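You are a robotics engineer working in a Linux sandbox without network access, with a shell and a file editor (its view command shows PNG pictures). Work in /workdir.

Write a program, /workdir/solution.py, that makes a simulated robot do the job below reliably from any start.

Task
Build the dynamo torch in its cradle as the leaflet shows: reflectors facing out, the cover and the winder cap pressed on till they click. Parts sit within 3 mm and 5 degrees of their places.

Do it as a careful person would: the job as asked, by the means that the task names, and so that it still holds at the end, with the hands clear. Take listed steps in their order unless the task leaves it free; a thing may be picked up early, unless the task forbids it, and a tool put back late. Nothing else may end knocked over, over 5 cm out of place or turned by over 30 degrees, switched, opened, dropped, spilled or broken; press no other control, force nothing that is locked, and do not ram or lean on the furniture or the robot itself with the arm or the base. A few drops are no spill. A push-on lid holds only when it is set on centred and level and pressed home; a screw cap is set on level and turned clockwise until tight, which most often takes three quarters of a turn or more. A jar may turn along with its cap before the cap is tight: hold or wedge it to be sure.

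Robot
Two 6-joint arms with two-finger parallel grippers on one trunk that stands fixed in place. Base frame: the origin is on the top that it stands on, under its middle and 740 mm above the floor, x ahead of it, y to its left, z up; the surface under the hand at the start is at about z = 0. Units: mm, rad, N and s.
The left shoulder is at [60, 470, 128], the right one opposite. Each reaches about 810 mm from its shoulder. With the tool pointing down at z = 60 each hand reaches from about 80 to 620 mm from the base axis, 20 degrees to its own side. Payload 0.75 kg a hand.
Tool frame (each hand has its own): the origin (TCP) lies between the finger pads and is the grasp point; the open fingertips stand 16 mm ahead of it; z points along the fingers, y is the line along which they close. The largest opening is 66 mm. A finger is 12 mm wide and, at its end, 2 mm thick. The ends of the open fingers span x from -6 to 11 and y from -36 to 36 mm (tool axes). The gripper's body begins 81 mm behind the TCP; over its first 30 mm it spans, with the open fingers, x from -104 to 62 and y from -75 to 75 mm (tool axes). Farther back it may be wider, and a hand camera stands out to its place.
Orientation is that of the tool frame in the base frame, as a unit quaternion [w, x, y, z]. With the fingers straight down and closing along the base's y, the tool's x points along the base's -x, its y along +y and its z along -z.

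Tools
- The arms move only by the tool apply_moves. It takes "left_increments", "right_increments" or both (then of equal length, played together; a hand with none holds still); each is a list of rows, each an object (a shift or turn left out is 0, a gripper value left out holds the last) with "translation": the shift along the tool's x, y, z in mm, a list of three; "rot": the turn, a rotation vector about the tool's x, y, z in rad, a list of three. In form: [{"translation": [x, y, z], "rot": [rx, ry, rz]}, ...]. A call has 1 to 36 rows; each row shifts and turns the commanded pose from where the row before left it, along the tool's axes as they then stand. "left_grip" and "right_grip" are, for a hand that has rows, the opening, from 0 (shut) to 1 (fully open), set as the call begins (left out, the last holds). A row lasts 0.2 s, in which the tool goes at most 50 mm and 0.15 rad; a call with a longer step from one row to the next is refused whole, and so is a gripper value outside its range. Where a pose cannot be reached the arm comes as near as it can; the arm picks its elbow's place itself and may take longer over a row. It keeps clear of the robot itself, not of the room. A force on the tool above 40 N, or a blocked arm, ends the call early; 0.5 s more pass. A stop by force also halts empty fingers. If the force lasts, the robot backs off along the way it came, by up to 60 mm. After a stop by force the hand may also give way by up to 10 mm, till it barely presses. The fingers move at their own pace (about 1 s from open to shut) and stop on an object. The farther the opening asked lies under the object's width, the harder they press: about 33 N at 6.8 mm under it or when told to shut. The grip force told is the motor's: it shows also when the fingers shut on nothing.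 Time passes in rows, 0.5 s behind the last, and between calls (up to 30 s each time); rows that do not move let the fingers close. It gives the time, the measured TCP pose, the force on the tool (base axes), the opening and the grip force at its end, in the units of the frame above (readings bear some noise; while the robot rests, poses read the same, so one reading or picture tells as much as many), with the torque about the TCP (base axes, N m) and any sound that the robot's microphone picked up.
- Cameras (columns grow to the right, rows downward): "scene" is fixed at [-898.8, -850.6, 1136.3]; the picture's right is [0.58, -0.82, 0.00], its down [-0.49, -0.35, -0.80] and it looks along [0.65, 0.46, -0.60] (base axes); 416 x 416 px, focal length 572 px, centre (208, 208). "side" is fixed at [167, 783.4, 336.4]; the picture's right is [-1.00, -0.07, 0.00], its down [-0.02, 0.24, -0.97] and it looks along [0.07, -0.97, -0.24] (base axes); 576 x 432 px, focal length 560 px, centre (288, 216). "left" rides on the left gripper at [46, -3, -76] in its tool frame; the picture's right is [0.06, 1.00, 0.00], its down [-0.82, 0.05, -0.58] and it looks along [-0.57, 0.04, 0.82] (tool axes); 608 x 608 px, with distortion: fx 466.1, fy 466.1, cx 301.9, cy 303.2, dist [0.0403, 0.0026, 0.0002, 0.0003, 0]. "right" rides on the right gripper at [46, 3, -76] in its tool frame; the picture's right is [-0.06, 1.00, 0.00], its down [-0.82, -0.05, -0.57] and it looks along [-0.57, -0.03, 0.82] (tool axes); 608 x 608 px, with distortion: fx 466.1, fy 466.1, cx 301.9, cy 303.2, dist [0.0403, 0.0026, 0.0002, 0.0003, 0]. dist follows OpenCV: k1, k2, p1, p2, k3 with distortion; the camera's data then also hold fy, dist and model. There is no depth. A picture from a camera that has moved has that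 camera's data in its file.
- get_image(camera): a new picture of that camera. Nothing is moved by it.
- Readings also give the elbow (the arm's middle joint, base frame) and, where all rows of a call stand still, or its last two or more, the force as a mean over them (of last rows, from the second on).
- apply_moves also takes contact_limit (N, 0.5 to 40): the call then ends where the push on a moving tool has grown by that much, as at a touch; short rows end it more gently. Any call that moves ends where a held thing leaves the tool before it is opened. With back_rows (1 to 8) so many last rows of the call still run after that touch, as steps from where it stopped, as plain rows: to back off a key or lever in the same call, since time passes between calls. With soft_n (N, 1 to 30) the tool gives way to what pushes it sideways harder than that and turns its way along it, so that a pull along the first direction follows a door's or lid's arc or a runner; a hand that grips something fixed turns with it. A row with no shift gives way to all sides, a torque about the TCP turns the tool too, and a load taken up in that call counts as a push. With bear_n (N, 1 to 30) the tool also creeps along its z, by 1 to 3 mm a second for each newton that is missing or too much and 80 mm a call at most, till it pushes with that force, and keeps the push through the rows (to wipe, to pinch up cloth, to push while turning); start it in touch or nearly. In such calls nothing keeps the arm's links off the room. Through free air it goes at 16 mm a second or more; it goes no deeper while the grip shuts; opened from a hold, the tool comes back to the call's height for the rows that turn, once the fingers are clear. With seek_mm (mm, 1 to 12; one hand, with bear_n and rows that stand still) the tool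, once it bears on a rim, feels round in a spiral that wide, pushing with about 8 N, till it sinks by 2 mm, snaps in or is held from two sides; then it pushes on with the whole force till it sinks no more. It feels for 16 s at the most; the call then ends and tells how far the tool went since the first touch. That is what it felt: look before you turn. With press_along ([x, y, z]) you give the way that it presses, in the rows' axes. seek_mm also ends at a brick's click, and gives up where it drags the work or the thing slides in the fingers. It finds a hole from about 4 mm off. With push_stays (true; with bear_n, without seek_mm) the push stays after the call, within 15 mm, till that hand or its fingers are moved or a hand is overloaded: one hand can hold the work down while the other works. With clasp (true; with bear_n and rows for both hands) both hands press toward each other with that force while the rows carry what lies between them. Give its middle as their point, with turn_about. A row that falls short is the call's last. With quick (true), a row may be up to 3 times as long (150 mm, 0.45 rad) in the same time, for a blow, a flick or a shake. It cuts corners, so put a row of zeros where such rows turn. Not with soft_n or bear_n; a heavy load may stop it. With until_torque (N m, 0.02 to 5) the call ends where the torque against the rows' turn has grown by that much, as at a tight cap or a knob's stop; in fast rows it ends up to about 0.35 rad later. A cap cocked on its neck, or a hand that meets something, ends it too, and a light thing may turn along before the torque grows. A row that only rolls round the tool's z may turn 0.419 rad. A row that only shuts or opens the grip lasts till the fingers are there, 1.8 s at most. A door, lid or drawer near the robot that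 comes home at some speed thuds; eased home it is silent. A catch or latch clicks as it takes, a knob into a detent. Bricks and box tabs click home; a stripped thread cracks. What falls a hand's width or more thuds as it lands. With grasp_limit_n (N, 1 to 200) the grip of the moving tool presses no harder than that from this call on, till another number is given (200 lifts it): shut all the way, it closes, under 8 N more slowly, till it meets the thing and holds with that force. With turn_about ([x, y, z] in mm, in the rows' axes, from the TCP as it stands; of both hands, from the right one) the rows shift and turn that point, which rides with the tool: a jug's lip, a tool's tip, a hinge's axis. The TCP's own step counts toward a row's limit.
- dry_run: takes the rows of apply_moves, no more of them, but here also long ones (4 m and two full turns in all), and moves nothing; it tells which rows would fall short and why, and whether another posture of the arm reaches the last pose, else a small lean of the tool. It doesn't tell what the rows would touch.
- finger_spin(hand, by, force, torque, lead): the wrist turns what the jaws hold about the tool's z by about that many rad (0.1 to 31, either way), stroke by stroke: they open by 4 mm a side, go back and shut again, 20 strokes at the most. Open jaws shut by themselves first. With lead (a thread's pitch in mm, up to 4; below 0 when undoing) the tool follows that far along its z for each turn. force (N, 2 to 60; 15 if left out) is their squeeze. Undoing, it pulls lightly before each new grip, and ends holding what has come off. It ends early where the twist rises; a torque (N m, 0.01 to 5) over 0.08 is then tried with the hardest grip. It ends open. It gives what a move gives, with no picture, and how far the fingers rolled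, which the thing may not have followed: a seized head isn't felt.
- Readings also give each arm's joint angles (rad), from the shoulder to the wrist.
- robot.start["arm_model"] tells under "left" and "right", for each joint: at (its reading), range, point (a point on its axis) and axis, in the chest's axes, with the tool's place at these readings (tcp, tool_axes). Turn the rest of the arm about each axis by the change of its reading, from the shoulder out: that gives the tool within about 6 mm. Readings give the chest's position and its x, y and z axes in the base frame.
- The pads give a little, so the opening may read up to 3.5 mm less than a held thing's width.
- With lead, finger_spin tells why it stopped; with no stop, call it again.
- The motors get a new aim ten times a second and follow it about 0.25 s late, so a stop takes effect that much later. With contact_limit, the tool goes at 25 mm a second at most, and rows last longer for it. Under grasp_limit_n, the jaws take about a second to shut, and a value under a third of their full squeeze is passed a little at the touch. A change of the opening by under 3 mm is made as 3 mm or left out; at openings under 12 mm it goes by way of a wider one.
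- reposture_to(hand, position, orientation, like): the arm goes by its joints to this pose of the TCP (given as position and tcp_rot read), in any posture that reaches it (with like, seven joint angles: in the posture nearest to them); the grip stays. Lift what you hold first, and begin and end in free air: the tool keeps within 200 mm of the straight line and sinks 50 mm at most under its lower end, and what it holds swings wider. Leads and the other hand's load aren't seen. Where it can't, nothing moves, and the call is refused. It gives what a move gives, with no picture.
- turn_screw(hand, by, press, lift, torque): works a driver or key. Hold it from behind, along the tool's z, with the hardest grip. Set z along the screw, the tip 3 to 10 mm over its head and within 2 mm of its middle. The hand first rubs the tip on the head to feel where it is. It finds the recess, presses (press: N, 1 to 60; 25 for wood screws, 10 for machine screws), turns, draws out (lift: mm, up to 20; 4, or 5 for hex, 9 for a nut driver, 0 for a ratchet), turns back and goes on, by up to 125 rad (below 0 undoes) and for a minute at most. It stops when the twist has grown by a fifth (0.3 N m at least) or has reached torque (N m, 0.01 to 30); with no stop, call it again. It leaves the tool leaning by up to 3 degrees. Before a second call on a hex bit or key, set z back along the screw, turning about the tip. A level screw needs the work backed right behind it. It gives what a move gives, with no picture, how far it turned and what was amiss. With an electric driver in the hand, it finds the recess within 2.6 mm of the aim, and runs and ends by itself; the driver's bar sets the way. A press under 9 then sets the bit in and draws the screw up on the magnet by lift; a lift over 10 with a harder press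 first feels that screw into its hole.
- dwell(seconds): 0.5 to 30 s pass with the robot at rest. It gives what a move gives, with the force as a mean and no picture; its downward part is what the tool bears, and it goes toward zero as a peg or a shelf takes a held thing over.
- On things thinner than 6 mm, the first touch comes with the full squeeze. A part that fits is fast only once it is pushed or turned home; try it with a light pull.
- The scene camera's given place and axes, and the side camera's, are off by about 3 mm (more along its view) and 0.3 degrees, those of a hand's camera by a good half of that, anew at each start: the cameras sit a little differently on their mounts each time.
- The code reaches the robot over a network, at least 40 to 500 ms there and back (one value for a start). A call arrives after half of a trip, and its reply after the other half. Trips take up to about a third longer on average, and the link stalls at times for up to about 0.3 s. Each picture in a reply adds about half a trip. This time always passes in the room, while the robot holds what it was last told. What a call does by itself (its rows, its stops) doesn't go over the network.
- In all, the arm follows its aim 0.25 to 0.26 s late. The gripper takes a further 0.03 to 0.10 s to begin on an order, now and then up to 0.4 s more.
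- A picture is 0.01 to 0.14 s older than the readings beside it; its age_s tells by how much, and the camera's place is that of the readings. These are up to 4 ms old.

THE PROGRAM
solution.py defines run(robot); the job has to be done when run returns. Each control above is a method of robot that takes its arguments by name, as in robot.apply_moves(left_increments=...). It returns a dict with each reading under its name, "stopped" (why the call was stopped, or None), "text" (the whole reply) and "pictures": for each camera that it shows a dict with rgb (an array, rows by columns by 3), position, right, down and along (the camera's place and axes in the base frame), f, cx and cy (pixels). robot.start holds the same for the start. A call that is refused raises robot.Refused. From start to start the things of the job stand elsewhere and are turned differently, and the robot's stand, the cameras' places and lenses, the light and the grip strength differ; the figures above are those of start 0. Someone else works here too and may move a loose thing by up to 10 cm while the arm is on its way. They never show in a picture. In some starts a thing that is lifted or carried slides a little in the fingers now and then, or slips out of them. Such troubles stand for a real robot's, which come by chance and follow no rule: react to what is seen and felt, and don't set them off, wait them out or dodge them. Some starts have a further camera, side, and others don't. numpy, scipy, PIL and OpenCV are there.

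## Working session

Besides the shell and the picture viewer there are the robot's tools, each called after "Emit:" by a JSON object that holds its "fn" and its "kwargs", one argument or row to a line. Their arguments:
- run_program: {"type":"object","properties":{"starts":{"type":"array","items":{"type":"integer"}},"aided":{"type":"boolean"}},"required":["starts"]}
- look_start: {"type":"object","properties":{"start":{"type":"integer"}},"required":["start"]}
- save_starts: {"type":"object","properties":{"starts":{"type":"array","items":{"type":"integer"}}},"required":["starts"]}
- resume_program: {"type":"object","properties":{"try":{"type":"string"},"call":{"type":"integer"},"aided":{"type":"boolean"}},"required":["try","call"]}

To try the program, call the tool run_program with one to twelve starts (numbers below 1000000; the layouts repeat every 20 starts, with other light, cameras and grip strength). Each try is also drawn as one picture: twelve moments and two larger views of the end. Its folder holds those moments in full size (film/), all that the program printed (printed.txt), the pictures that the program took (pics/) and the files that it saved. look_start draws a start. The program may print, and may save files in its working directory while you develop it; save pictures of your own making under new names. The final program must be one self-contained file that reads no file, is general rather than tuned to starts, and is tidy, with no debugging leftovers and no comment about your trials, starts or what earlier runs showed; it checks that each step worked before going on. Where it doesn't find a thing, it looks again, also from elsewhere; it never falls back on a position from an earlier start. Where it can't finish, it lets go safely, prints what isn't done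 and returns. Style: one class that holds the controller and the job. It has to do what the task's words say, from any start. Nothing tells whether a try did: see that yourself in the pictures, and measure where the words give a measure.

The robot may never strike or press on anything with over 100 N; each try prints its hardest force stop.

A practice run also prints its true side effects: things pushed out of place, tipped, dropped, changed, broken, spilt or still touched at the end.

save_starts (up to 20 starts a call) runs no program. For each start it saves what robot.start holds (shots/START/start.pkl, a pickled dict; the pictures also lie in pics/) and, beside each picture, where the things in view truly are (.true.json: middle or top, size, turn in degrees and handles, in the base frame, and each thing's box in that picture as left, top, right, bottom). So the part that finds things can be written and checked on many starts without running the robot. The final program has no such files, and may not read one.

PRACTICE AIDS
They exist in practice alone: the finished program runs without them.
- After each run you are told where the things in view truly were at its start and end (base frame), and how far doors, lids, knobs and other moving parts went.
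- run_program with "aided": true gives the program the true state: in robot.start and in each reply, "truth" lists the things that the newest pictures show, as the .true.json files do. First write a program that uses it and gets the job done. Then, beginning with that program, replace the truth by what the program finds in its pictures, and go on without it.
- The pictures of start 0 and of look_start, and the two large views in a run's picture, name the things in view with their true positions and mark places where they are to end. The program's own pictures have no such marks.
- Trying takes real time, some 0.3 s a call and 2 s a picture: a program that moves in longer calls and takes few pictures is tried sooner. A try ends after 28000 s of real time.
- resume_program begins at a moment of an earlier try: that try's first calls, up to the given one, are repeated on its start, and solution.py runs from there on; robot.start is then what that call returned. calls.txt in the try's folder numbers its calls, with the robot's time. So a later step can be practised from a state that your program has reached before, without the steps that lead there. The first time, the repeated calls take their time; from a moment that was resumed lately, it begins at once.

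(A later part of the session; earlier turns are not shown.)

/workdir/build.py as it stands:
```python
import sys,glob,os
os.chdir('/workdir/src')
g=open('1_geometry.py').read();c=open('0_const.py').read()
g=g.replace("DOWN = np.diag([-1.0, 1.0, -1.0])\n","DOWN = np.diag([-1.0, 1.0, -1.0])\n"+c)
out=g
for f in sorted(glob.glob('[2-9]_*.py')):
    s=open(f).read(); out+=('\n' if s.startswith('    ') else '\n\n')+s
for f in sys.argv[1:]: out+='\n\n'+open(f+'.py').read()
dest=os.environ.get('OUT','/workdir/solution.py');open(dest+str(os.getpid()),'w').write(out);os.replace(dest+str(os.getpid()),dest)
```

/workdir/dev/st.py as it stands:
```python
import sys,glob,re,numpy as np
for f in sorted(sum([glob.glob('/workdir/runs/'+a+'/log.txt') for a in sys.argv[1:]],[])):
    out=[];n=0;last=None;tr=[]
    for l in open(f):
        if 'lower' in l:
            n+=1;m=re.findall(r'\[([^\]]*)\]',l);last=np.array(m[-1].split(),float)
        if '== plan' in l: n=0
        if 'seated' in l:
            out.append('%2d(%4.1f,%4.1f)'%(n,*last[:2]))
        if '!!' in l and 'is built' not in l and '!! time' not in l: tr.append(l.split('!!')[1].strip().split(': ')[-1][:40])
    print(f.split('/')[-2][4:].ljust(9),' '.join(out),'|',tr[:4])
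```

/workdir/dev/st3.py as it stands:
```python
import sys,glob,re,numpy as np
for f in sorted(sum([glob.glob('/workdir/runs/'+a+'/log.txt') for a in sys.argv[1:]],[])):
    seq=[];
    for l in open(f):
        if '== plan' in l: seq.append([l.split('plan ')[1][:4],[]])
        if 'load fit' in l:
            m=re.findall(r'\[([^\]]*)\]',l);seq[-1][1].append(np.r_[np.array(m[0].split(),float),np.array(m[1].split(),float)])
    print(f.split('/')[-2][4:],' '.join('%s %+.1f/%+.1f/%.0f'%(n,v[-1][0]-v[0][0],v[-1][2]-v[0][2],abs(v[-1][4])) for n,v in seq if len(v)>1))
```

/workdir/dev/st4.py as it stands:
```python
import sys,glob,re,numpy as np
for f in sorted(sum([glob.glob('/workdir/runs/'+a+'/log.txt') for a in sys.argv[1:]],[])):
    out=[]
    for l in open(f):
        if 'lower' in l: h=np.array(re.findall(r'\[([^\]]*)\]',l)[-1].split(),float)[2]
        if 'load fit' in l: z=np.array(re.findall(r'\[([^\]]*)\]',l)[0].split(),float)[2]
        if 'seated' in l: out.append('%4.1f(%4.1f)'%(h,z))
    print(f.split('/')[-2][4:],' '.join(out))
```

Emit:
{"fn": "run_program", "kwargs": {
  "starts": [99948,3160,268841,778822,376943,834824,989226,684709],
  "aided": true
}}

```text
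start 99948: the program ran to its end; ended at 592 s after 396 calls; force stops 0; side effects: none; picture: runs/025_start99948/film.png
truly, at the start (base frame, mm): reflector block middle [147.0, -56.0, 13.0], turned -161.0 degrees; cell pack middle [342.0, 193.0, 11.0], turned 179.0 degrees; dynamo middle [117.0, 230.0, 9.0], turned -149.0 degrees; small gear middle [361.0, 128.0, 7.0], turned -77.0 degrees; drive gear middle [122.0, 29.0, 15.0], turned -75.0 degrees; torch winder middle [371.0, 53.0, 13.0], turned -85.0 degrees; torch cover middle [240.0, -228.0, 13.0], turned -154.0 degrees; winder cap middle [231.0, 237.0, 6.0], turned -69.0 degrees; leaflet middle [533.0, 7.0, 133.0], turned -78.0 degrees; torch shell middle [256.0, 89.0, 29.0], turned -82.0 degrees; parts bin middle [616.0, -407.0, 63.0], turned 8.0 degrees
truly, at the end (base frame, mm): reflector block middle [250.0, 142.0, 29.0], turned -82.0 degrees; cell pack middle [253.0, 119.0, 27.0], turned 98.0 degrees; dynamo middle [256.0, 95.0, 25.0], turned -50.0 degrees; small gear middle [259.0, 74.0, 36.0], turned -68.0 degrees; drive gear middle [262.0, 47.0, 52.0], turned 8.0 degrees; torch winder middle [259.0, 70.0, 62.0], turned -82.0 degrees; torch cover middle [257.0, 89.0, 35.0], turned -83.0 degrees; winder cap middle [262.0, 47.0, 67.0], turned 29.0 degrees; insulating tape middle [472.0, 663.0, 10.0], turned -82.0 degrees; parts bin middle [616.0, -407.0, 63.0], turned 8.0 degrees; torch shell middle [257.0, 89.0, 29.0], turned -82.0 degrees
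The torch is built.
time 592.0 396 fitted 8

start 3160: the program ran to its end; ended at 568 s after 385 calls; force stops 0; side effects: none; picture: runs/025_start3160/film.png
truly, at the start (base frame, mm): reflector block middle [156.0, -56.0, 13.0], turned 57.0 degrees; cell pack middle [148.0, 153.0, 11.0], turned -131.0 degrees; dynamo middle [217.0, 82.0, 9.0], turned -51.0 degrees; small gear middle [369.0, -18.0, 7.0], turned -53.0 degrees; drive gear middle [343.0, -113.0, 15.0], turned -167.0 degrees; torch winder middle [60.0, -270.0, 13.0], turned 55.0 degrees; torch cover middle [279.0, -331.0, 13.0], turned -87.0 degrees; winder cap middle [158.0, 12.0, 6.0], turned 164.0 degrees; torch shell middle [256.0, -50.0, 29.0], turned -103.0 degrees; leaflet middle [533.0, -12.0, 133.0], turned -108.0 degrees; parts bin middle [421.0, -641.0, 63.0], turned -13.0 degrees
truly, at the end (base frame, mm): reflector block middle [268.0, 1.0, 29.0], turned -103.0 degrees; cell pack middle [263.0, -21.0, 27.0], turned -103.0 degrees; dynamo middle [257.0, -46.0, 25.0], turned -64.0 degrees; small gear middle [253.0, -65.0, 36.0], turned 175.0 degrees; drive gear middle [246.0, -93.0, 52.0], turned -13.0 degrees; torch winder middle [252.0, -70.0, 62.0], turned -103.0 degrees; torch cover middle [256.0, -51.0, 35.0], turned -103.0 degrees; winder cap middle [246.0, -93.0, 67.0], turned 62.0 degrees; parts bin middle [421.0, -641.0, 63.0], turned -13.0 degrees; insulating tape middle [657.0, 413.0, 10.0], turned -103.0 degrees; torch shell middle [256.0, -51.0, 29.0], turned -103.0 degrees
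Setback: the reflector block is not where it was.
The torch is built.
time 567.5 385 fitted 8

start 268841: the program ran to its end; ended at 562 s after 370 calls; force stops 0; side effects: none; picture: runs/025_start268841/film.png
truly, at the start (base frame, mm): reflector block middle [82.0, 170.0, 13.0], turned -68.0 degrees; cell pack middle [208.0, 191.0, 11.0], turned -88.0 degrees; dynamo middle [369.0, 338.0, 9.0], turned -174.0 degrees; small gear middle [296.0, 204.0, 7.0], turned 115.0 degrees; drive gear middle [215.0, -138.0, 15.0], turned -3.0 degrees; torch winder middle [119.0, -107.0, 13.0], turned -139.0 degrees; torch cover middle [225.0, -244.0, 13.0], turned -168.0 degrees; winder cap middle [143.0, -51.0, 6.0], turned -34.0 degrees; leaflet middle [520.0, 37.0, 133.0], turned -92.0 degrees; torch shell middle [233.0, 38.0, 29.0], turned -91.0 degrees
truly, at the end (base frame, mm): reflector block middle [234.0, 93.0, 29.0], turned -91.0 degrees; cell pack middle [234.0, 69.0, 27.0], turned -91.0 degrees; dynamo middle [234.0, 45.0, 25.0], turned -84.0 degrees; small gear middle [233.0, 24.0, 36.0], turned -157.0 degrees; drive gear middle [234.0, -4.0, 52.0], turned -91.0 degrees; torch winder middle [234.0, 20.0, 62.0], turned -91.0 degrees; torch cover middle [234.0, 39.0, 35.0], turned -91.0 degrees; winder cap middle [234.0, -4.0, 67.0], turned -125.0 degrees; parts bin middle [516.0, -506.0, 63.0], turned -1.0 degrees; insulating tape middle [531.0, 574.0, 10.0], turned -91.0 degrees
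The torch is built.
time 561.6 370 fitted 8

start 778822: the program ran to its end; ended at 551 s after 383 calls; force stops 0; side effects: none; picture: runs/025_start778822/film.png
truly, at the start (base frame, mm): reflector block middle [224.0, 212.0, 13.0], turned -57.0 degrees; cell pack middle [320.0, 118.0, 11.0], turned -96.0 degrees; dynamo middle [212.0, 269.0, 9.0], turned 170.0 degrees; small gear middle [50.0, 81.0, 7.0], turned -25.0 degrees; drive gear middle [280.0, -115.0, 15.0], turned -143.0 degrees; torch winder middle [17.0, -314.0, 13.0], turned -49.0 degrees; torch cover middle [396.0, -210.0, 13.0], turned -151.0 degrees; winder cap middle [143.0, -61.0, 6.0], turned -8.0 degrees; leaflet middle [470.0, 90.0, 133.0], turned -97.0 degrees; torch shell middle [208.0, 56.0, 29.0], turned -93.0 degrees; parts bin middle [468.0, -499.0, 63.0], turned -3.0 degrees
truly, at the end (base frame, mm): reflector block middle [211.0, 109.0, 29.0], turned -93.0 degrees; cell pack middle [210.0, 86.0, 27.0], turned -93.0 degrees; dynamo middle [208.0, 61.0, 25.0], turned -103.0 degrees; small gear middle [207.0, 40.0, 36.0], turned 3.0 degrees; drive gear middle [206.0, 13.0, 52.0], turned 87.0 degrees; torch winder middle [207.0, 37.0, 62.0], turned -93.0 degrees; torch cover middle [208.0, 56.0, 35.0], turned -93.0 degrees; winder cap middle [206.0, 13.0, 67.0], turned -161.0 degrees; parts bin middle [468.0, -499.0, 63.0], turned -3.0 degrees; insulating tape middle [526.0, 579.0, 10.0], turned -93.0 degrees; leaflet middle [470.0, 90.0, 133.0], turned -97.0 degrees; torch shell middle [208.0, 56.0, 29.0], turned -93.0 degrees
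Setback: the winder is not where it was.
The torch is built.
time 551.1 383 fitted 8

start 376943: the program ran to its end; ended at 652 s after 362 calls; force stops 0; side effects: none; picture: runs/025_start376943/film.png
truly, at the start (base frame, mm): reflector block middle [402.0, 59.0, 13.0], turned -18.0 degrees; cell pack middle [255.0, 375.0, 11.0], turned -139.0 degrees; dynamo middle [237.0, 320.0, 9.0], turned -154.0 degrees; small gear middle [402.0, 122.0, 7.0], turned 109.0 degrees; drive gear middle [143.0, -65.0, 15.0], turned 46.0 degrees; torch winder middle [314.0, -163.0, 13.0], turned 79.0 degrees; torch cover middle [143.0, 59.0, 13.0], turned 51.0 degrees; winder cap middle [174.0, 216.0, 6.0], turned 75.0 degrees; torch shell middle [285.0, 77.0, 29.0], turned -94.0 degrees; leaflet middle [568.0, 167.0, 133.0], turned -95.0 degrees
truly, at the end (base frame, mm): reflector block middle [289.0, 130.0, 29.0], turned -94.0 degrees; cell pack middle [287.0, 108.0, 27.0], turned -94.0 degrees; dynamo middle [285.0, 83.0, 25.0], turned -67.0 degrees; small gear middle [283.0, 62.0, 36.0], turned 132.0 degrees; drive gear middle [281.0, 34.0, 52.0], turned -5.0 degrees; torch winder middle [284.0, 58.0, 62.0], turned -95.0 degrees; torch cover middle [285.0, 77.0, 35.0], turned -95.0 degrees; winder cap middle [281.0, 34.0, 67.0], turned 160.0 degrees; parts bin middle [533.0, -484.0, 63.0], turned -4.0 degrees; leaflet middle [568.0, 167.0, 133.0], turned -95.0 degrees; insulating tape middle [615.0, 593.0, 10.0], turned -94.0 degrees; torch shell middle [285.0, 77.0, 29.0], turned -94.0 degrees
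The torch is built.
time 651.4 362 fitted 8

start 834824: the program ran to its end; ended at 653 s after 472 calls; force stops 0; side effects: none; picture: runs/025_start834824/film.png
truly, at the start (base frame, mm): reflector block middle [448.0, -88.0, 13.0], turned -79.0 degrees; cell pack middle [427.0, -10.0, 11.0], turned 11.0 degrees; dynamo middle [119.0, 85.0, 9.0], turned 120.0 degrees; small gear middle [215.0, 115.0, 7.0], turned -91.0 degrees; drive gear middle [396.0, 117.0, 15.0], turned -66.0 degrees; torch winder middle [214.0, -298.0, 13.0], turned -172.0 degrees; torch cover middle [518.0, -296.0, 13.0], turned 2.0 degrees; winder cap middle [467.0, -14.0, 6.0], turned -62.0 degrees; torch shell middle [353.0, -42.0, 29.0], turned -93.0 degrees; leaflet middle [627.0, -9.0, 133.0], turned -96.0 degrees
truly, at the end (base frame, mm): reflector block middle [356.0, 12.0, 29.0], turned -93.0 degrees; cell pack middle [354.0, -11.0, 27.0], turned 87.0 degrees; dynamo middle [354.0, -36.0, 25.0], turned 28.0 degrees; small gear middle [352.0, -57.0, 36.0], turned 166.0 degrees; drive gear middle [351.0, -85.0, 52.0], turned 177.0 degrees; torch winder middle [352.0, -62.0, 62.0], turned -92.0 degrees; torch cover middle [353.0, -42.0, 35.0], turned -93.0 degrees; winder cap middle [351.0, -85.0, 67.0], turned 145.0 degrees; parts bin middle [617.0, -595.0, 63.0], turned -3.0 degrees; insulating tape middle [668.0, 483.0, 10.0], turned -93.0 degrees
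Setback: the right arm cannot reach that far.
The torch is built.
time 653.3 472 fitted 8

start 989226: the program ran to its end; ended at 666 s after 403 calls; force stops 0; side effects: none; picture: runs/025_start989226/film.png
truly, at the start (base frame, mm): reflector block middle [407.0, -14.0, 13.0], turned -167.0 degrees; cell pack middle [158.0, 126.0, 11.0], turned -136.0 degrees; dynamo middle [401.0, 65.0, 9.0], turned 150.0 degrees; small gear middle [440.0, 219.0, 7.0], turned 70.0 degrees; drive gear middle [187.0, -120.0, 15.0], turned -123.0 degrees; torch winder middle [51.0, -162.0, 13.0], turned -107.0 degrees; torch cover middle [293.0, -225.0, 13.0], turned -144.0 degrees; winder cap middle [109.0, -100.0, 6.0], turned -133.0 degrees; torch shell middle [295.0, 29.0, 29.0], turned -95.0 degrees; leaflet middle [560.0, -63.0, 133.0], turned -93.0 degrees; parts bin middle [535.0, -535.0, 63.0], turned -5.0 degrees
truly, at the end (base frame, mm): reflector block middle [300.0, 82.0, 29.0], turned -95.0 degrees; cell pack middle [298.0, 59.0, 27.0], turned -95.0 degrees; dynamo middle [296.0, 35.0, 25.0], turned -154.0 degrees; small gear middle [294.0, 14.0, 36.0], turned 39.0 degrees; drive gear middle [292.0, -13.0, 52.0], turned 175.0 degrees; torch winder middle [294.0, 10.0, 62.0], turned -95.0 degrees; torch cover middle [296.0, 29.0, 35.0], turned -95.0 degrees; winder cap middle [292.0, -13.0, 67.0], turned 133.0 degrees; parts bin middle [535.0, -535.0, 63.0], turned -5.0 degrees; insulating tape middle [632.0, 540.0, 10.0], turned -95.0 degrees
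Setback: the small gear is not where it was.
The torch is built.
time 665.7 403 fitted 8

start 684709: the program ran to its end; ended at 696 s after 405 calls; force stops 0; side effects: none; picture: runs/025_start684709/film.png
truly, at the start (base frame, mm): reflector block middle [129.0, 96.0, 13.0], turned 4.0 degrees; cell pack middle [229.0, 365.0, 11.0], turned -52.0 degrees; dynamo middle [352.0, 310.0, 9.0], turned 72.0 degrees; small gear middle [434.0, 325.0, 7.0], turned 12.0 degrees; drive gear middle [145.0, -159.0, 15.0], turned -66.0 degrees; torch winder middle [220.0, 83.0, 13.0], turned 82.0 degrees; torch cover middle [462.0, -277.0, 13.0], turned 20.0 degrees; winder cap middle [365.0, -164.0, 6.0], turned -172.0 degrees; torch shell middle [348.0, 13.0, 29.0], turned -84.0 degrees; leaflet middle [533.0, 38.0, 133.0], turned -82.0 degrees
truly, at the end (base frame, mm): reflector block middle [342.0, 66.0, 29.0], turned -84.0 degrees; cell pack middle [345.0, 43.0, 27.0], turned -84.0 degrees; dynamo middle [347.0, 19.0, 25.0], turned 169.0 degrees; small gear middle [349.0, -2.0, 36.0], turned 48.0 degrees; drive gear middle [352.0, -30.0, 52.0], turned -174.0 degrees; torch winder middle [351.0, -7.0, 62.0], turned -84.0 degrees; torch cover middle [348.0, 13.0, 35.0], turned -84.0 degrees; winder cap middle [352.0, -30.0, 67.0], turned 103.0 degrees; parts bin middle [691.0, -495.0, 63.0], turned 6.0 degrees
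The torch is built.
time 696.3 405 fitted 8
```

```bash
cd /workdir && cp -r src old/src_c && python3 dev/st.py '025_*'; python3 dev/st4.py '025_*'; python3 dev/st3.py '025_*'; grep -B12 -A12 '!! Setback' runs/025_start834824/log.txt | cut -c1-190
```

```text
start268841  1(-0.4, 0.5)  1(-1.3,-1.2)  1(-1.1,-1.0)  1(-0.4, 0.0)  1(-0.2,-0.1)  1( 0.0, 0.2)  1(-0.0,-0.4)  1(-0.9, 0.4) | []
start3160  1(-0.5,-0.1)  1(-0.7,-0.4)  1(-0.1,-0.8)  1(-1.2, 0.8)  1(-1.2, 0.4)  1(-0.9,-0.2)  1(-1.0,-0.2)  1(-0.3, 0.2) | ['the reflector block is not where it was.']
start376943  1( 0.8,-0.0)  1(-0.3,-0.5)  1(-1.2,-0.5)  1(-0.4,-0.6)  1(-1.0, 0.5)  1( 0.7, 0.2)  1(-0.8, 0.4)  1(-1.0, 0.2) | []
start684709  1( 0.2, 0.8)  1(-1.3,-0.8)  1(-1.0,-0.8)  1(-0.6,-0.2)  3(-1.0,-0.0)  1( 0.6, 0.5)  1(-0.3, 0.8)  1(-0.5, 0.5) | []
start778822  1( 1.2, 0.6)  1(-1.3,-0.1)  1(-0.3,-0.1)  1(-0.5, 0.1)  1(-0.3, 0.6)  1( 0.1, 0.1)  1(-0.5, 0.0)  1(-0.6, 0.2) | ['the winder is not where it was.']
start834824  1(-0.6, 0.3)  1(-1.1,-0.4)  1(-0.3, 0.0)  1(-0.8, 0.4)  1(-0.8,-0.7)  1(-0.8, 0.2)  1(-0.8,-0.4)  1(-0.8, 0.6) | ['the right arm cannot reach that far.']
start989226  1( 0.8, 0.1)  1(-0.7, 0.0)  1(-0.4, 0.0)  1(-1.0,-0.3)  1(-0.6,-0.2)  1(-0.2, 0.5)  1(-1.1, 0.1)  1(-0.9,-0.2) | ['the small gear is not where it was.']
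start99948  1( 0.8,-0.1)  1(-0.9,-0.5)  1(-1.0, 0.1)  1(-0.3,-0.1)  1(-0.8,-0.4)  1( 1.3, 0.1)  1( 0.8, 0.5)  1(-0.7,-0.4) | []
start268841 -0.1(25.4)  0.1(26.7) -0.6(20.1)  0.3(20.7) -1.3(29.4)  0.2(21.5) -0.9(18.7)  0.1(18.9)
start3160  0.5(25.1)  0.8(27.7)  0.1(19.8)  1.5(20.6) -0.3(29.5)  0.6(20.7)  1.4(16.7)  0.8(17.9)
start376943  0.2(24.9)  0.5(29.2)  0.5(19.9)  0.3(21.2) -1.2(29.9)  0.9(20.1)  0.8(18.4)  0.8(17.5)
start684709  0.3(26.1)  0.7(26.9) -0.3(20.9)  1.0(20.5) -0.5(30.4)  0.4(24.1)  1.3(19.3)  0.9(18.0)
start778822  0.4(25.5)  0.7(26.5)  0.2(20.2)  1.7(20.2) -1.2(29.7)  0.8(19.5)  1.6(17.2)  2.3(18.6)
start834824 -0.1(25.2)  0.4(27.3) -1.1(21.2) -1.2(18.7) -2.2(29.4)  0.2(27.1)  1.1(17.3)  0.1(17.2)
start989226  0.1(25.8)  0.9(26.0)  0.1(19.8) -0.2(21.9) -1.5(31.2)  0.1(21.3)  1.4(16.9)  0.6(19.0)
start99948  0.1(27.2)  0.9(26.5) -0.2(20.3) -0.2(21.8) -1.3(31.6)  0.8(20.2)  0.1(17.4)  0.8(17.2)
start268841 refl +0.3/-0.5/0 cell +0.1/-1.2/1 dyna +0.2/-0.6/2 smal +0.2/-0.3/1 driv +0.1/+0.1/1 cove +1.0/-0.0/0 wind +0.5/+0.3/0 wind +0.3/-0.5/0
start3160 refl +0.1/-0.2/1 cell +0.1/-0.9/1 dyna +0.2/-0.4/1 smal +0.1/-0.4/1 driv +0.0/-0.3/2 cove -0.1/+0.1/0 wind +0.4/-0.5/2 wind +0.1/-0.3/1
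start376943 refl +0.4/-0.8/0 cell +0.6/+1.8/3 dyna +0.1/-0.2/1 smal +0.1/-0.3/1 driv +0.0/-0.1/0 cove -0.5/-0.3/0 wind +0.2/-0.2/1 wind +0.3/-0.6/1
start684709 refl +0.4/-0.9/0 cell +0.0/-0.9/0 dyna +0.1/-0.6/2 smal +0.1/-0.3/0 driv -0.0/+0.1/0 cove +0.2/+4.2/0 wind +0.2/-0.3/0 wind +0.5/-0.7/2 wind +0.1/-0.3/0
start778822 refl +0.2/-0.2/1 cell +0.2/-1.0/0 dyna +0.1/-0.4/1 smal +0.1/-0.1/0 driv +0.0/-0.3/1 cove +0.2/-0.2/0 wind +0.4/-0.7/1 wind +0.4/+1.4/0
start834824 refl +0.2/-0.4/0 cell +0.8/-2.1/17 cell +0.4/-1.4/0 dyna -0.0/-0.5/2 smal +0.2/-0.3/1 smal +0.2/-0.7/0 driv +0.1/+0.1/1 driv +0.1/-0.6/3 cove -0.1/+5.4/0 wind +0.7/-1.0/1 wind -0.2/+0.1/10 wind +0.3/-0.6/1
start989226 refl -0.1/+0.1/0 refl +0.3/-0.6/0 cell +0.1/-1.1/0 dyna +0.1/-0.5/1 smal +0.3/-0.0/1 driv +0.1/-0.1/1 cove +0.5/-0.0/0 wind +0.8/-1.1/2 wind +0.1/-0.3/1
start99948 refl +0.2/-0.3/0 cell +0.2/-0.8/0 dyna +0.1/-0.5/1 smal +0.3/-0.4/0 driv +0.1/-0.1/1 cove -0.2/+0.1/0 cove -0.3/-0.2/0 wind +0.1/-0.2/0 wind +0.4/-0.8/0
  88 locate reflector block True suits 0.93 fit 0.98 n 206 [ 0.14 -0.22  0.11  0.03] [451.57 -93.45  -1.04] -79 T [448.0, -88.0, 13.0] y-79.0 t0
  93    load fit 0.99 n 146 of 15 [ 1.81 -0.01 25.57] [   0.77   -0.15 -179.85] open 43.3
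  97    load fit 0.92 n 136 of 4 [ 1.88  0.01 25.31] [   1.24   -0.22 -179.84] open 43.3
  97    seat fit 0.73 n 277 [0.07 0.41 0.05]
 103    lower [0. 0.] from [ 0.06  0.08 12.09] to [-0.56  0.34 -0.11] 
 104    load fit 0.82 n 94 of 4 [ 2.06  0.01 25.16] [   0.94   -0.23 -179.8 ] open 43.3
 111    seated reflector block fit 1.00 n 189 [-0.32  1.18 -0.23 -0.33 -0.66 -0.03] T [356.0, 12.0, 29.0] y-93.0 t0 True
 114 locate cell pack True suits 0.82 fit 0.96 n 164 [-0.88 -1.58  0.48 -4.67] [430.29 -15.22   0.48] 10 T [427.0, -10.0, 11.0] y11.0 t0
 114 == plan cell pack right gap 10 hold 0 lean 11 [ 460. -100.]
 117 locate cell pack True suits 0.78 fit 0.72 n 91 [ 1.27  1.26 -1.1   0.43] [431.31 -13.75  -0.62] 11 T [427.0, -10.0, 11.0] y11.0 t0
 120 locate cell pack True suits 0.75 fit 0.72 n 92 [0.02 0.41 0.06 0.03] [431.26 -13.35  -0.56] 11 T [427.0, -10.0, 11.0] y11.0 t0
 125    load fit 0.68 n 69 of 15 [-3.63  0.22 31.42] [  0.1  -15.61  -0.16] open 32.9
 126 !! Setback: the right arm cannot reach that far.
 130    load fit 0.65 n 66 of 4 [-2.99  0.08 29.55] [  0.06 -16.63  -0.22] open 32.9
 135    lower [0 0] from [-0.14 -0.97  4.28] to [ 1.32  0.05 -2.62] 
 136    load fit 0.63 n 64 of 4 [-2.79  0.05 29.34] [  0.05 -16.7   -0.13] open 32.9
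 142 locate cell pack True suits 0.84 fit 0.66 n 123 [-1.7  -0.95 -0.73 -0.25] [ 399.49 -221.03   -0.73] 0 T [399.0, -217.0, 11.0] y-180.0 t0
 142 == plan cell pack right gap 18 hold 0 lean 0 
 145 locate cell pack True suits 0.84 fit 0.97 n 138 [ 0.16  0.64 -0.16  0.28] [ 399.65 -220.39   -0.89] 0 T [399.0, -217.0, 11.0] y-180.0 t0
 147 locate cell pack True suits 0.85 fit 0.90 n 143 [ 0.04 -0.19 -0.16 -0.06] [ 399.68 -220.58   -1.04] 0 T [399.0, -217.0, 11.0] y-180.0 t0
 153    load fit 0.80 n 94 of 15 [ 3.1  -0.12 28.72] [ 0.11  0.93 -0.04] open 32.9
 157    load fit 0.80 n 90 of 4 [ 3.64 -0.21 27.57] [ 0.19  1.09 -0.05] open 32.9
 157    seat fit 0.63 n 436 [-1.17  0.18  0.02]
 163    lower [0. 0.] from [-0.02 -0.57  9.64] to [-1.06 -0.42  0.44] 
 164    load fit 0.77 n 54 of 4 [ 3.52 -0.2  27.31] [ 0.2   0.3  -0.06] open 32.9
```

```bash
cd /workdir && ls -d runs/*start* | wc -l; cat runs/01[2-9]*/printed.txt runs/02*/printed.txt | grep -E 'Setback|STOPPED|REFUSED' | sed -E 's/[0-9]+/N/g; s/(reflector block|cell pack|dynamo|small gear|drive gear|winder cap|cover|winder)/X/g; s/left|right/A/' | cut -c1-170 | sort | uniq -c | sort -rn | head -30; grep -l -E 'not in the fingers|leaves|left the' runs/*/printed.txt; python3 dev/st3.py '019_*' '020_*' '021_*' '022_*' '023_*' '024_*' | python3 -c "
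import sys,re
for l in sys.stdin:
    s=[(n,float(z)) for n,z in re.findall(r'(\w{4}) [-+\d.]+/([-+\d.]+)/',l) if float(z)>1.3]
    if s: print(l.split()[0],s)"
```

```text
109
     12 Setback: the X is not where it was.
      9 Setback: the X does not get down to the table.
      1 Setback: the fingers have no good hold of the X.
      1 Setback: the X does not go into its place.
      1 Setback: the A arm was stopped: the X is not in the fingers.
      1 Setback: the A arm was stopped: stopped in row N (left hand): the force on the tool passed its limit at N N (the readings are from after the stop); the commanded pose is 
      1 Setback: the A arm cannot reach that far.
      1    STOPPED N apply_moves stopped in row N (A hand): the held thing left the tool; the commanded pose is now the measured one
      1    STOPPED N apply_moves stopped in row N (A hand): the force on the tool passed its limit at N N (the readings are from after the stop); the commanded pose is now the me
runs/024_start99948/printed.txt
start128 [('cell', 2.1)]
start130 [('refl', 1.4)]
start102 [('driv', 2.5), ('cove', 3.5)]
start106 [('cell', 1.5)]
start109 [('cell', 2.0), ('cove', 3.9)]
start111 [('cove', 4.9)]
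start112 [('refl', 2.4), ('cove', 5.8)]
start83227 [('refl', 2.6), ('cell', 1.4)]
start345691 [('cove', 3.8)]
start789075 [('driv', 4.7), ('cove', 6.6), ('wind', 2.2)]
```

```bash
cd /workdir && grep -n -A14 '== plan cover' runs/024_start99948/log.txt | cut -c1-150 | head -60; grep -n -B6 -A6 'not in the fingers' runs/024_start99948/log.txt | cut -c1-150; grep -A12 '== plan cover' runs/025_start834824/log.txt | cut -c1-150
```

```text
63: 254 == plan cover right gap 18 hold 0 lean 0 [160. -80.]
64- 257 locate cover True suits 0.91 fit 0.84 n 132 [ 0.14 -0.72  0.82  0.12] [ 240.56 -229.55   -0.99] -154 T [240.0, -228.0, 13.0] y-154.0 t0
65- 259 locate cover True suits 0.92 fit 0.83 n 131 [ 0.22 -0.05  0.39  0.04] [ 240.34 -229.61   -0.6 ] -154 T [240.0, -228.0, 13.0] y-154.0 t0
66- 265    load fit 0.04 n 5 [ 1.71  0.   25.14] [ 0. -0.  0.] open 55.1
67- 268    load fit 0.00 n 0 [ 1.71  0.   25.14] [ 0. -0.  0.] open 55.1
68- 273    lower [0 0] from [-0.79  0.72  9.75] to [-0.74  0.89  9.63] 
69- 273 !! Setback: the cover does not get down to the table.
70- 277    load fit 0.00 n 0 [ 1.71  0.   25.14] [ 0. -0.  0.] open 54.8
71- 282    lower [0 0] from [ 1.68 -0.06 13.73] to [ 1.71  1.15 13.93] 
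72- 282 !! Setback: the cover does not get down to the table.
73- 286    load fit 0.00 n 0 [ 1.71  0.   25.14] [ 0. -0.  0.] open 54.8
74- 291    lower [0 0] from [-0.64  1.28 13.52] to [ 0.79  3.   13.22] 
75- 291 !! Setback: the cover does not get down to the table.
76- 295    load fit 0.00 n 0 [ 1.71  0.   25.14] [ 0. -0.  0.] open 55.1
77- 300    lower [0 0] from [ 2.15  1.98 13.03] to [ 2.17  2.09 13.14] 
--
82: 306 == plan cover right gap 18 hold 0 lean 0 [140. -20.]
83- 309 locate cover True suits 0.94 fit 0.95 n 147 [ 0.35  0.22 -0.41 -0.02] [ 302.38 -162.55   -1.93] 9 T [301.0, -160.0, 13.0] y9.0 t0
84- 311 locate cover True suits 0.90 fit 0.92 n 145 [0.02 0.09 0.01 0.01] [ 302.39 -162.46   -1.92] 9 T [301.0, -160.0, 13.0] y9.0 t0
85- 318    load fit 0.79 n 102 [ 1.34 -0.22 24.14] [-0.08  0.19 -0.02] open 54.8
86- 321    load fit 0.57 n 75 [ 1.5  -0.16 23.93] [-0.07  0.   -0.23] open 54.8
87- 325    lower [0 0] from [-0.83  0.75  1.95] to [ 0.29  0.17 -0.74] 
88- 331 locate cover True suits 0.96 fit 0.99 n 206 [-0.04  0.01 -0.95 -0.26] [139.58 -19.76  -0.95] 90 T [139.0, -18.0, 13.0] y90.0 t0
89: 331 == plan cover left gap 18 hold 0 lean 0 
90- 336 locate cover True suits 0.95 fit 0.89 n 114 [ 0.57  0.52 -0.54 -0.17] [139.07 -19.19  -1.5 ] 90 T [139.0, -18.0, 13.0] y90.0 t0
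91- 338 locate cover True suits 0.91 fit 0.90 n 121 [ 0.04  0.05  0.43 -0.09] [139.01 -19.14  -1.06] 89 T [139.0, -18.0, 13.0] y90.0 t0
92- 345    load fit 0.74 n 84 [ 1.27  0.14 20.67] [ -0.04   0.06 179.65] open 54.8
93- 348    load fit 0.00 n 0 [ 1.27  0.14 20.67] [ -0.04   0.06 179.65] open 55.1
94- 348    seat fit 0.00 n 0 [0. 0. 0.]
95- 358    lower [0. 0.] from [ 0.79  0.19 24.57] to [ 0.58  0.51 12.82] 
96- 359    load fit 0.00 n 0 [ 1.27  0.14 20.67] [ -0.04   0.06 179.65] open 55.1
97- 364    lower [-0.75 -0.25] from [-0.26 -0.03 15.15] to [ 0.41  0.74 12.82] 
98- 365    load fit 0.00 n 0 [ 1.27  0.14 20.67] [ -0.04   0.06 179.65] open 55.1
99- 372    lower [1.25 0.  ] from [ 0.86  0.12 16.84] to [ 1.69  0.37 12.82] 
100- 373    load fit 0.00 n 0 [ 1.27  0.14 20.67] [ -0.04   0.06 179.65] open 55.1
101- 378    lower [-1.25 -0.25] from [-0.62 -0.39 15.94] to [-0.66 -0.5  15.25] 
102- 379    load fit 0.00 n 0 [ 1.27  0.14 20.67] [ -0.04   0.06 179.65] open 55.1
103- 388    lower [-1.25  0.25] from [-1.38  0.57 18.82] to [ 0.18  0.55 12.63] 
74- 291    lower [0 0] from [-0.64  1.28 13.52] to [ 0.79  3.   13.22] 
75- 291 !! Setback: the cover does not get down to the table.
76- 295    load fit 0.00 n 0 [ 1.71  0.   25.14] [ 0. -0.  0.] open 55.1
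77- 300    lower [0 0] from [ 2.15  1.98 13.03] to [ 2.17  2.09 13.14] 
78- 300 !! Setback: the cover does not get down to the table.
79- 303 !!    STOPPED 303 apply_moves stopped in row 6 (right hand): the held thing left the tool; the commanded pose is now the measured one
80: 303 !! Setback: the right arm was stopped: the cover is not in the fingers.
81- 306 locate cover True suits 0.94 fit 0.74 n 198 [-17.86  -1.37  -1.53   8.89] [ 302.07 -162.82   -1.53] 9 T [301.0, -160.0, 13.0] y9.0 t0
82- 306 == plan cover right gap 18 hold 0 lean 0 [140. -20.]
83- 309 locate cover True suits 0.94 fit 0.95 n 147 [ 0.35  0.22 -0.41 -0.02] [ 302.38 -162.55   -1.93] 9 T [301.0, -160.0, 13.0] y9.0 t0
84- 311 locate cover True suits 0.90 fit 0.92 n 145 [0.02 0.09 0.01 0.01] [ 302.39 -162.46   -1.92] 9 T [301.0, -160.0, 13.0] y9.0 t0
85- 318    load fit 0.79 n 102 [ 1.34 -0.22 24.14] [-0.08  0.19 -0.02] open 54.8
86- 321    load fit 0.57 n 75 [ 1.5  -0.16 23.93] [-0.07  0.   -0.23] open 54.8
 339 == plan cover right gap 13 hold 0 lean 0 
 342 locate cover True suits 0.93 fit 0.82 n 115 [ 0.58  1.    0.29 -0.04] [ 519.7  -300.8    -2.97] 2 T [518.0, -296.0, 13.0] y2.0 t0
 344 locate cover True suits 0.88 fit 0.81 n 112 [ 0.02 -0.13  0.18  0.  ] [ 519.72 -300.93   -2.8 ] 2 T [518.0, -296.0, 13.0] y2.0 t0
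 349    load fit 0.70 n 76 of 15 [ 3.64 -0.12 21.69] [   0.66   -0.04 -179.96] open 55.0
 354    load fit 0.65 n 72 of 4 [ 3.51 -0.04 27.41] [ -0.35  -0.08 179.89] open 55.0
 354    seat fit 0.00 n 0 [0. 0. 0.]
 363    lower [0. 0.] from [ 0.24 -0.62 24.89] to [-0.83  0.2   0.21] 
 364    load fit 0.69 n 77 of 4 [ 3.5  -0.11 27.14] [   0.5     0.14 -179.96] open 55.0
 367       heard snap
 368    press True seated 4 sank 0.9 F [-1.8, -2.7, 15.1]
 374 locate winder True suits 0.92 fit 0.80 n 221 [ 0.29  2.66 -1.46  7.88] [ 192.41 -304.29   -1.46] -172 T [214.0, -298.0, 13.0] y-172.0 t0
 374 == plan winder right gap 18 hold 0 lean 0 
 377 locate winder True suits 0.95 fit 0.66 n 99 [-0.05 -0.15  2.01  0.04] [ 192.43 -304.13    0.56] -172 T [214.0, -298.0, 13.0] y-172.0 t0
```

```bash
cd /workdir && python3 build.py && awk 'length>120' solution.py | wc -l; grep -n '.\{121,\}' src/[0-7]_*.py | cut -c1-175; python3 -m pyflakes solution.py 2>&1 | head
```

```text
49
src/0_const.py:3:JOINT_LOAD = np.array([0, 10.0, 8.3, 0, 0, 0])                # N at the tool that would bend each joint as the arm's weight does
src/1_geometry.py:123:    return levers * (JOINT_LOAD - push) / JOINT_STIFFNESS + heading * (JOINT_PLAY + JOINT_PLAY_RISE * np.abs(levers)) + arm.trim
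src/2_solids.py:15:    edges = [(apply(frame, p), apply(frame, q), n @ frame[:3, :3].T, m @ frame[:3, :3].T, 0.0 if soft else bevel, soft, toothed)
src/3_parts.py:22:    """A way to hold a part: the fingers' gap, their tips' height over its foot, the turns that serve and the spot along it."""
src/3_parts.py:41:             seat=(-53.1, 16), entry=10, rim=6, period=360 * DEG, holds=[make_hold(44, 10), make_hold(20, 10, turn=90 * DEG)]),
src/3_parts.py:43:             seat=(-30.8, 16), entry=6, rim=6, period=180 * DEG, holds=[make_hold(34, 11.5), make_hold(17, 11.5, turn=90 * DEG)]),
src/3_parts.py:47:        Part('small gear', [drum(0, 16.55, 0, 3.05, 'white', toothed=True), drum(0, 5.95, 3.05, 14, 'white', toothed=True),
src/3_parts.py:51:                                 block(-4, 4, -4, 4, 12, 23.6, 'yellow', 0.5), drum(0, 2.55, 23.6, 29.05, 'yellow', 0.4)], 'yellow',
src/3_parts.py:55:        Part('winder', hub + [block(-56, -9.5, -5.75, 5.75, 0, 5, 'black', 0.6), drum(-49.3, 7.4, 5, 26, 'red', 2.4)], 'red',
src/3_parts.py:56:             seat=(43, 49), entry=12, rim=10, period=360 * DEG, holds=[make_hold(19, 2.5), make_hold(15, 12, 30 * DEG, x=-49.3)]),
src/3_parts.py:74:    """The offset from a seat's estimated place to aim at next, given where the misses were aimed and where they landed."""
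src/4_vision.py:27:    lens = np.array([[picture['f'], 0, picture['cx']], [0, picture.get('fy', picture['f']), picture['cy']], [0, 0, 1.0]])
src/4_vision.py:50:        cv2.fillPoly(free, [np.round([outline[1] + (0, 25), back, (border, 2000), (border, outline[1, 1] + 25)]).astype(np.int32)], 0)
src/4_vision.py:71:    """Adds its colours against the table's, the gains that make the table grey, and the part that the fingers leave free."""
src/4_vision.py:119:        layers = [(suits[m], mask / np.sqrt(mask.sum()) / total) for m, mask in masks.items()] + [(plain, ring / ring.sum() / 2)]
src/4_vision.py:120:        score = sum(cv2.matchTemplate(np.float32((suit - 0.4) * free), np.float32(mask), cv2.TM_CCORR) for suit, mask in layers)
src/4_vision.py:165:    return SimpleNamespace(index=index[keep], points=points[index][keep], across=across[index][keep], change=unit(change)[keep],
src/4_vision.py:192:    return steps[at[1]] + 0.25 * (a[at] - c[at]) / np.minimum(a[at] - 2 * b[at] + c[at], -1e-3) * (peaks[at] > 0), peaks[at]
src/4_vision.py:238:    return SimpleNamespace(pose=T, fit=good.mean(), count=good.sum(), information=information[:6, :6], edges=edges, good=good)
src/4_vision.py:270:                pixels, normals = image_normals(view, inv(mount), points, side * unit(np.cross(along, points - mount[:3, 3])))
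src/4_vision.py:307:    return (sample(view.free, project(view, points)[None])[0] * (points[:, 2] > 30)).mean() ** 2 / np.linalg.norm(points.mean(0))
src/4_vision.py:319:        around = [(x, -margin, 0) for x in xs] + [(s * (LEAFLET_HALF + margin), 0, 0) + rise * slope for s in (-1, 1) for rise in rises]
src/4_vision.py:326:            total, count = total + sample(cv2.GaussianBlur(paper, (0, 0), margin / 2), pixels), count + sample(view.free, pixels)
src/4_vision.py:356:        inner, outer = (sample(grey, project(view, apply(side, [(x, y, 0) for y in np.linspace(-3.2, 3.2, 12)])) + shifts)
src/5_motion.py:49:            self.take_readings(self.robot.reposture_to(hand=arm.hand, position=T[:3, 3].tolist(), orientation=[w, x, y, z],
src/5_motion.py:155:            hand = np.concatenate([hand, arm.load.part.outline @ T[:, :3, :3].transpose(0, 2, 1) + T[:, None, :3, 3]], 1)
src/5_motion.py:167:        """The corners of a way to the posture goal that keeps clear: over the loose parts, and no higher than need be."""
src/5_motion.py:181:                across = [q for a, b in zip(turns, turns[1:]) for q in np.linspace(a, b, int(np.abs(b - a).max() / 0.04) + 2)]
src/5_motion.py:185:                wanted = np.min([gap - 2 + 60 * np.abs(way - q).max(1) for gap, q in zip(gaps[[0, -1]], (here, goal))], axis=0)
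src/5_motion.py:186:                gap = min((gaps - np.minimum(margin, wanted)).min(), tips[:, 2, 3].min() - min(40, tips[[0, -1], 2, 3].min() - 3))
src/6_seeing.py:43:                _, T = min(options, key=lambda option: abs(option[0][5] - roll) + 3 * tilt_of(option[1]) + option[1][2, 3] / 80)
src/6_seeing.py:78:        start = np.r_[shell[:2, 3], yaw_of(shell) * 100, np.ravel([np.r_[arm.offset / 0.04, 0, 0, 0] for arm in self.arms])]
src/6_seeing.py:86:                                    for k in scales for yaw in np.array([-2, -1, 0, 1, 2]) * min(0.06, reach / 400)], reach)
src/6_seeing.py:95:            spread = 4 * np.linalg.inv(fit.information + 1e-6 * np.eye(6)) + np.diag(np.square([0.25] * 3 + [0.002] * 3))
src/6_seeing.py:107:            _, T = max(options, key=lambda o: min((np.abs((o[0] - view.read) * (2, 2, 2, 1, 1, 0.6)).sum() for view in views),
src/6_seeing.py:122:        seeds = np.concatenate([patches(view, part.key, least, 3 * area, part.middle[2]) for view in views] + [np.zeros((0, 3))])
src/6_seeing.py:190:        self.places[part] = upright(*place[:3, 3], yaw_of(place) + (square_turn(view, fit.pose) if part is DRIVE_GEAR else 0))
src/7_handling.py:7:        """The arm's least clearance on the way down to the tool pose goal from rise mm over it; -inf if it cannot go."""
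src/7_handling.py:14:        """The ways in which the arm can take the part from this place, the best first. What has failed counts for less."""
src/7_handling.py:21:                gap -= 7 * sum(np.linalg.norm(untwist(inv(T) @ place @ tool) / np.repeat((25, 0.3), 3)) < 1 for T in arm.failures)
src/7_handling.py:24:                grips.append(SimpleNamespace(arm=arm, hold=hold, tool=tool, held=held, gap=gap, merit=merit, onward=None))
src/7_handling.py:28:        """The merit and the turn of the best way for the arm to seat the part that it holds in the pose held, or None."""
src/7_handling.py:99:        for shifts in (product(sideways, down[:3]) if just_taken else product([0], down), product(sideways[:3], far_down)):
src/7_handling.py:100:            fits = {(x, z): refine(view, part, inv(arm.mount) @ pose((x, 0, z)) @ arm.load.pose, doubt, others) for x, z in shifts}
src/7_handling.py:122:        arm.load = SimpleNamespace(part=part, hold=hold, pose=pose((x, 0, z), grip.held[:3, :3]) @ pose((-hold.x, 0, 0)))
src/7_handling.py:189:        """Measures the load and what it goes onto in one picture, and returns the load's seat as that picture has it."""
src/7_handling.py:233:        fits = [refine(view, part, seat @ pose(shift), (2, 2, 2, 0.03, 0.03, 0.05), self.bodies(view, part), (12, 7, 4, 2.5))
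src/7_handling.py:236:        return any(fit.fit > least and np.all(np.abs(untwist(inv(seat) @ fit.pose)) < np.repeat((3.3, 5 * DEG), 3)) for fit in fits)
src/7_handling.py:239:        """Inserts the held part, and takes it up anew if it slips from the fingers over its seat or does not sit right."""
python3.13: No module named pyflakes
```

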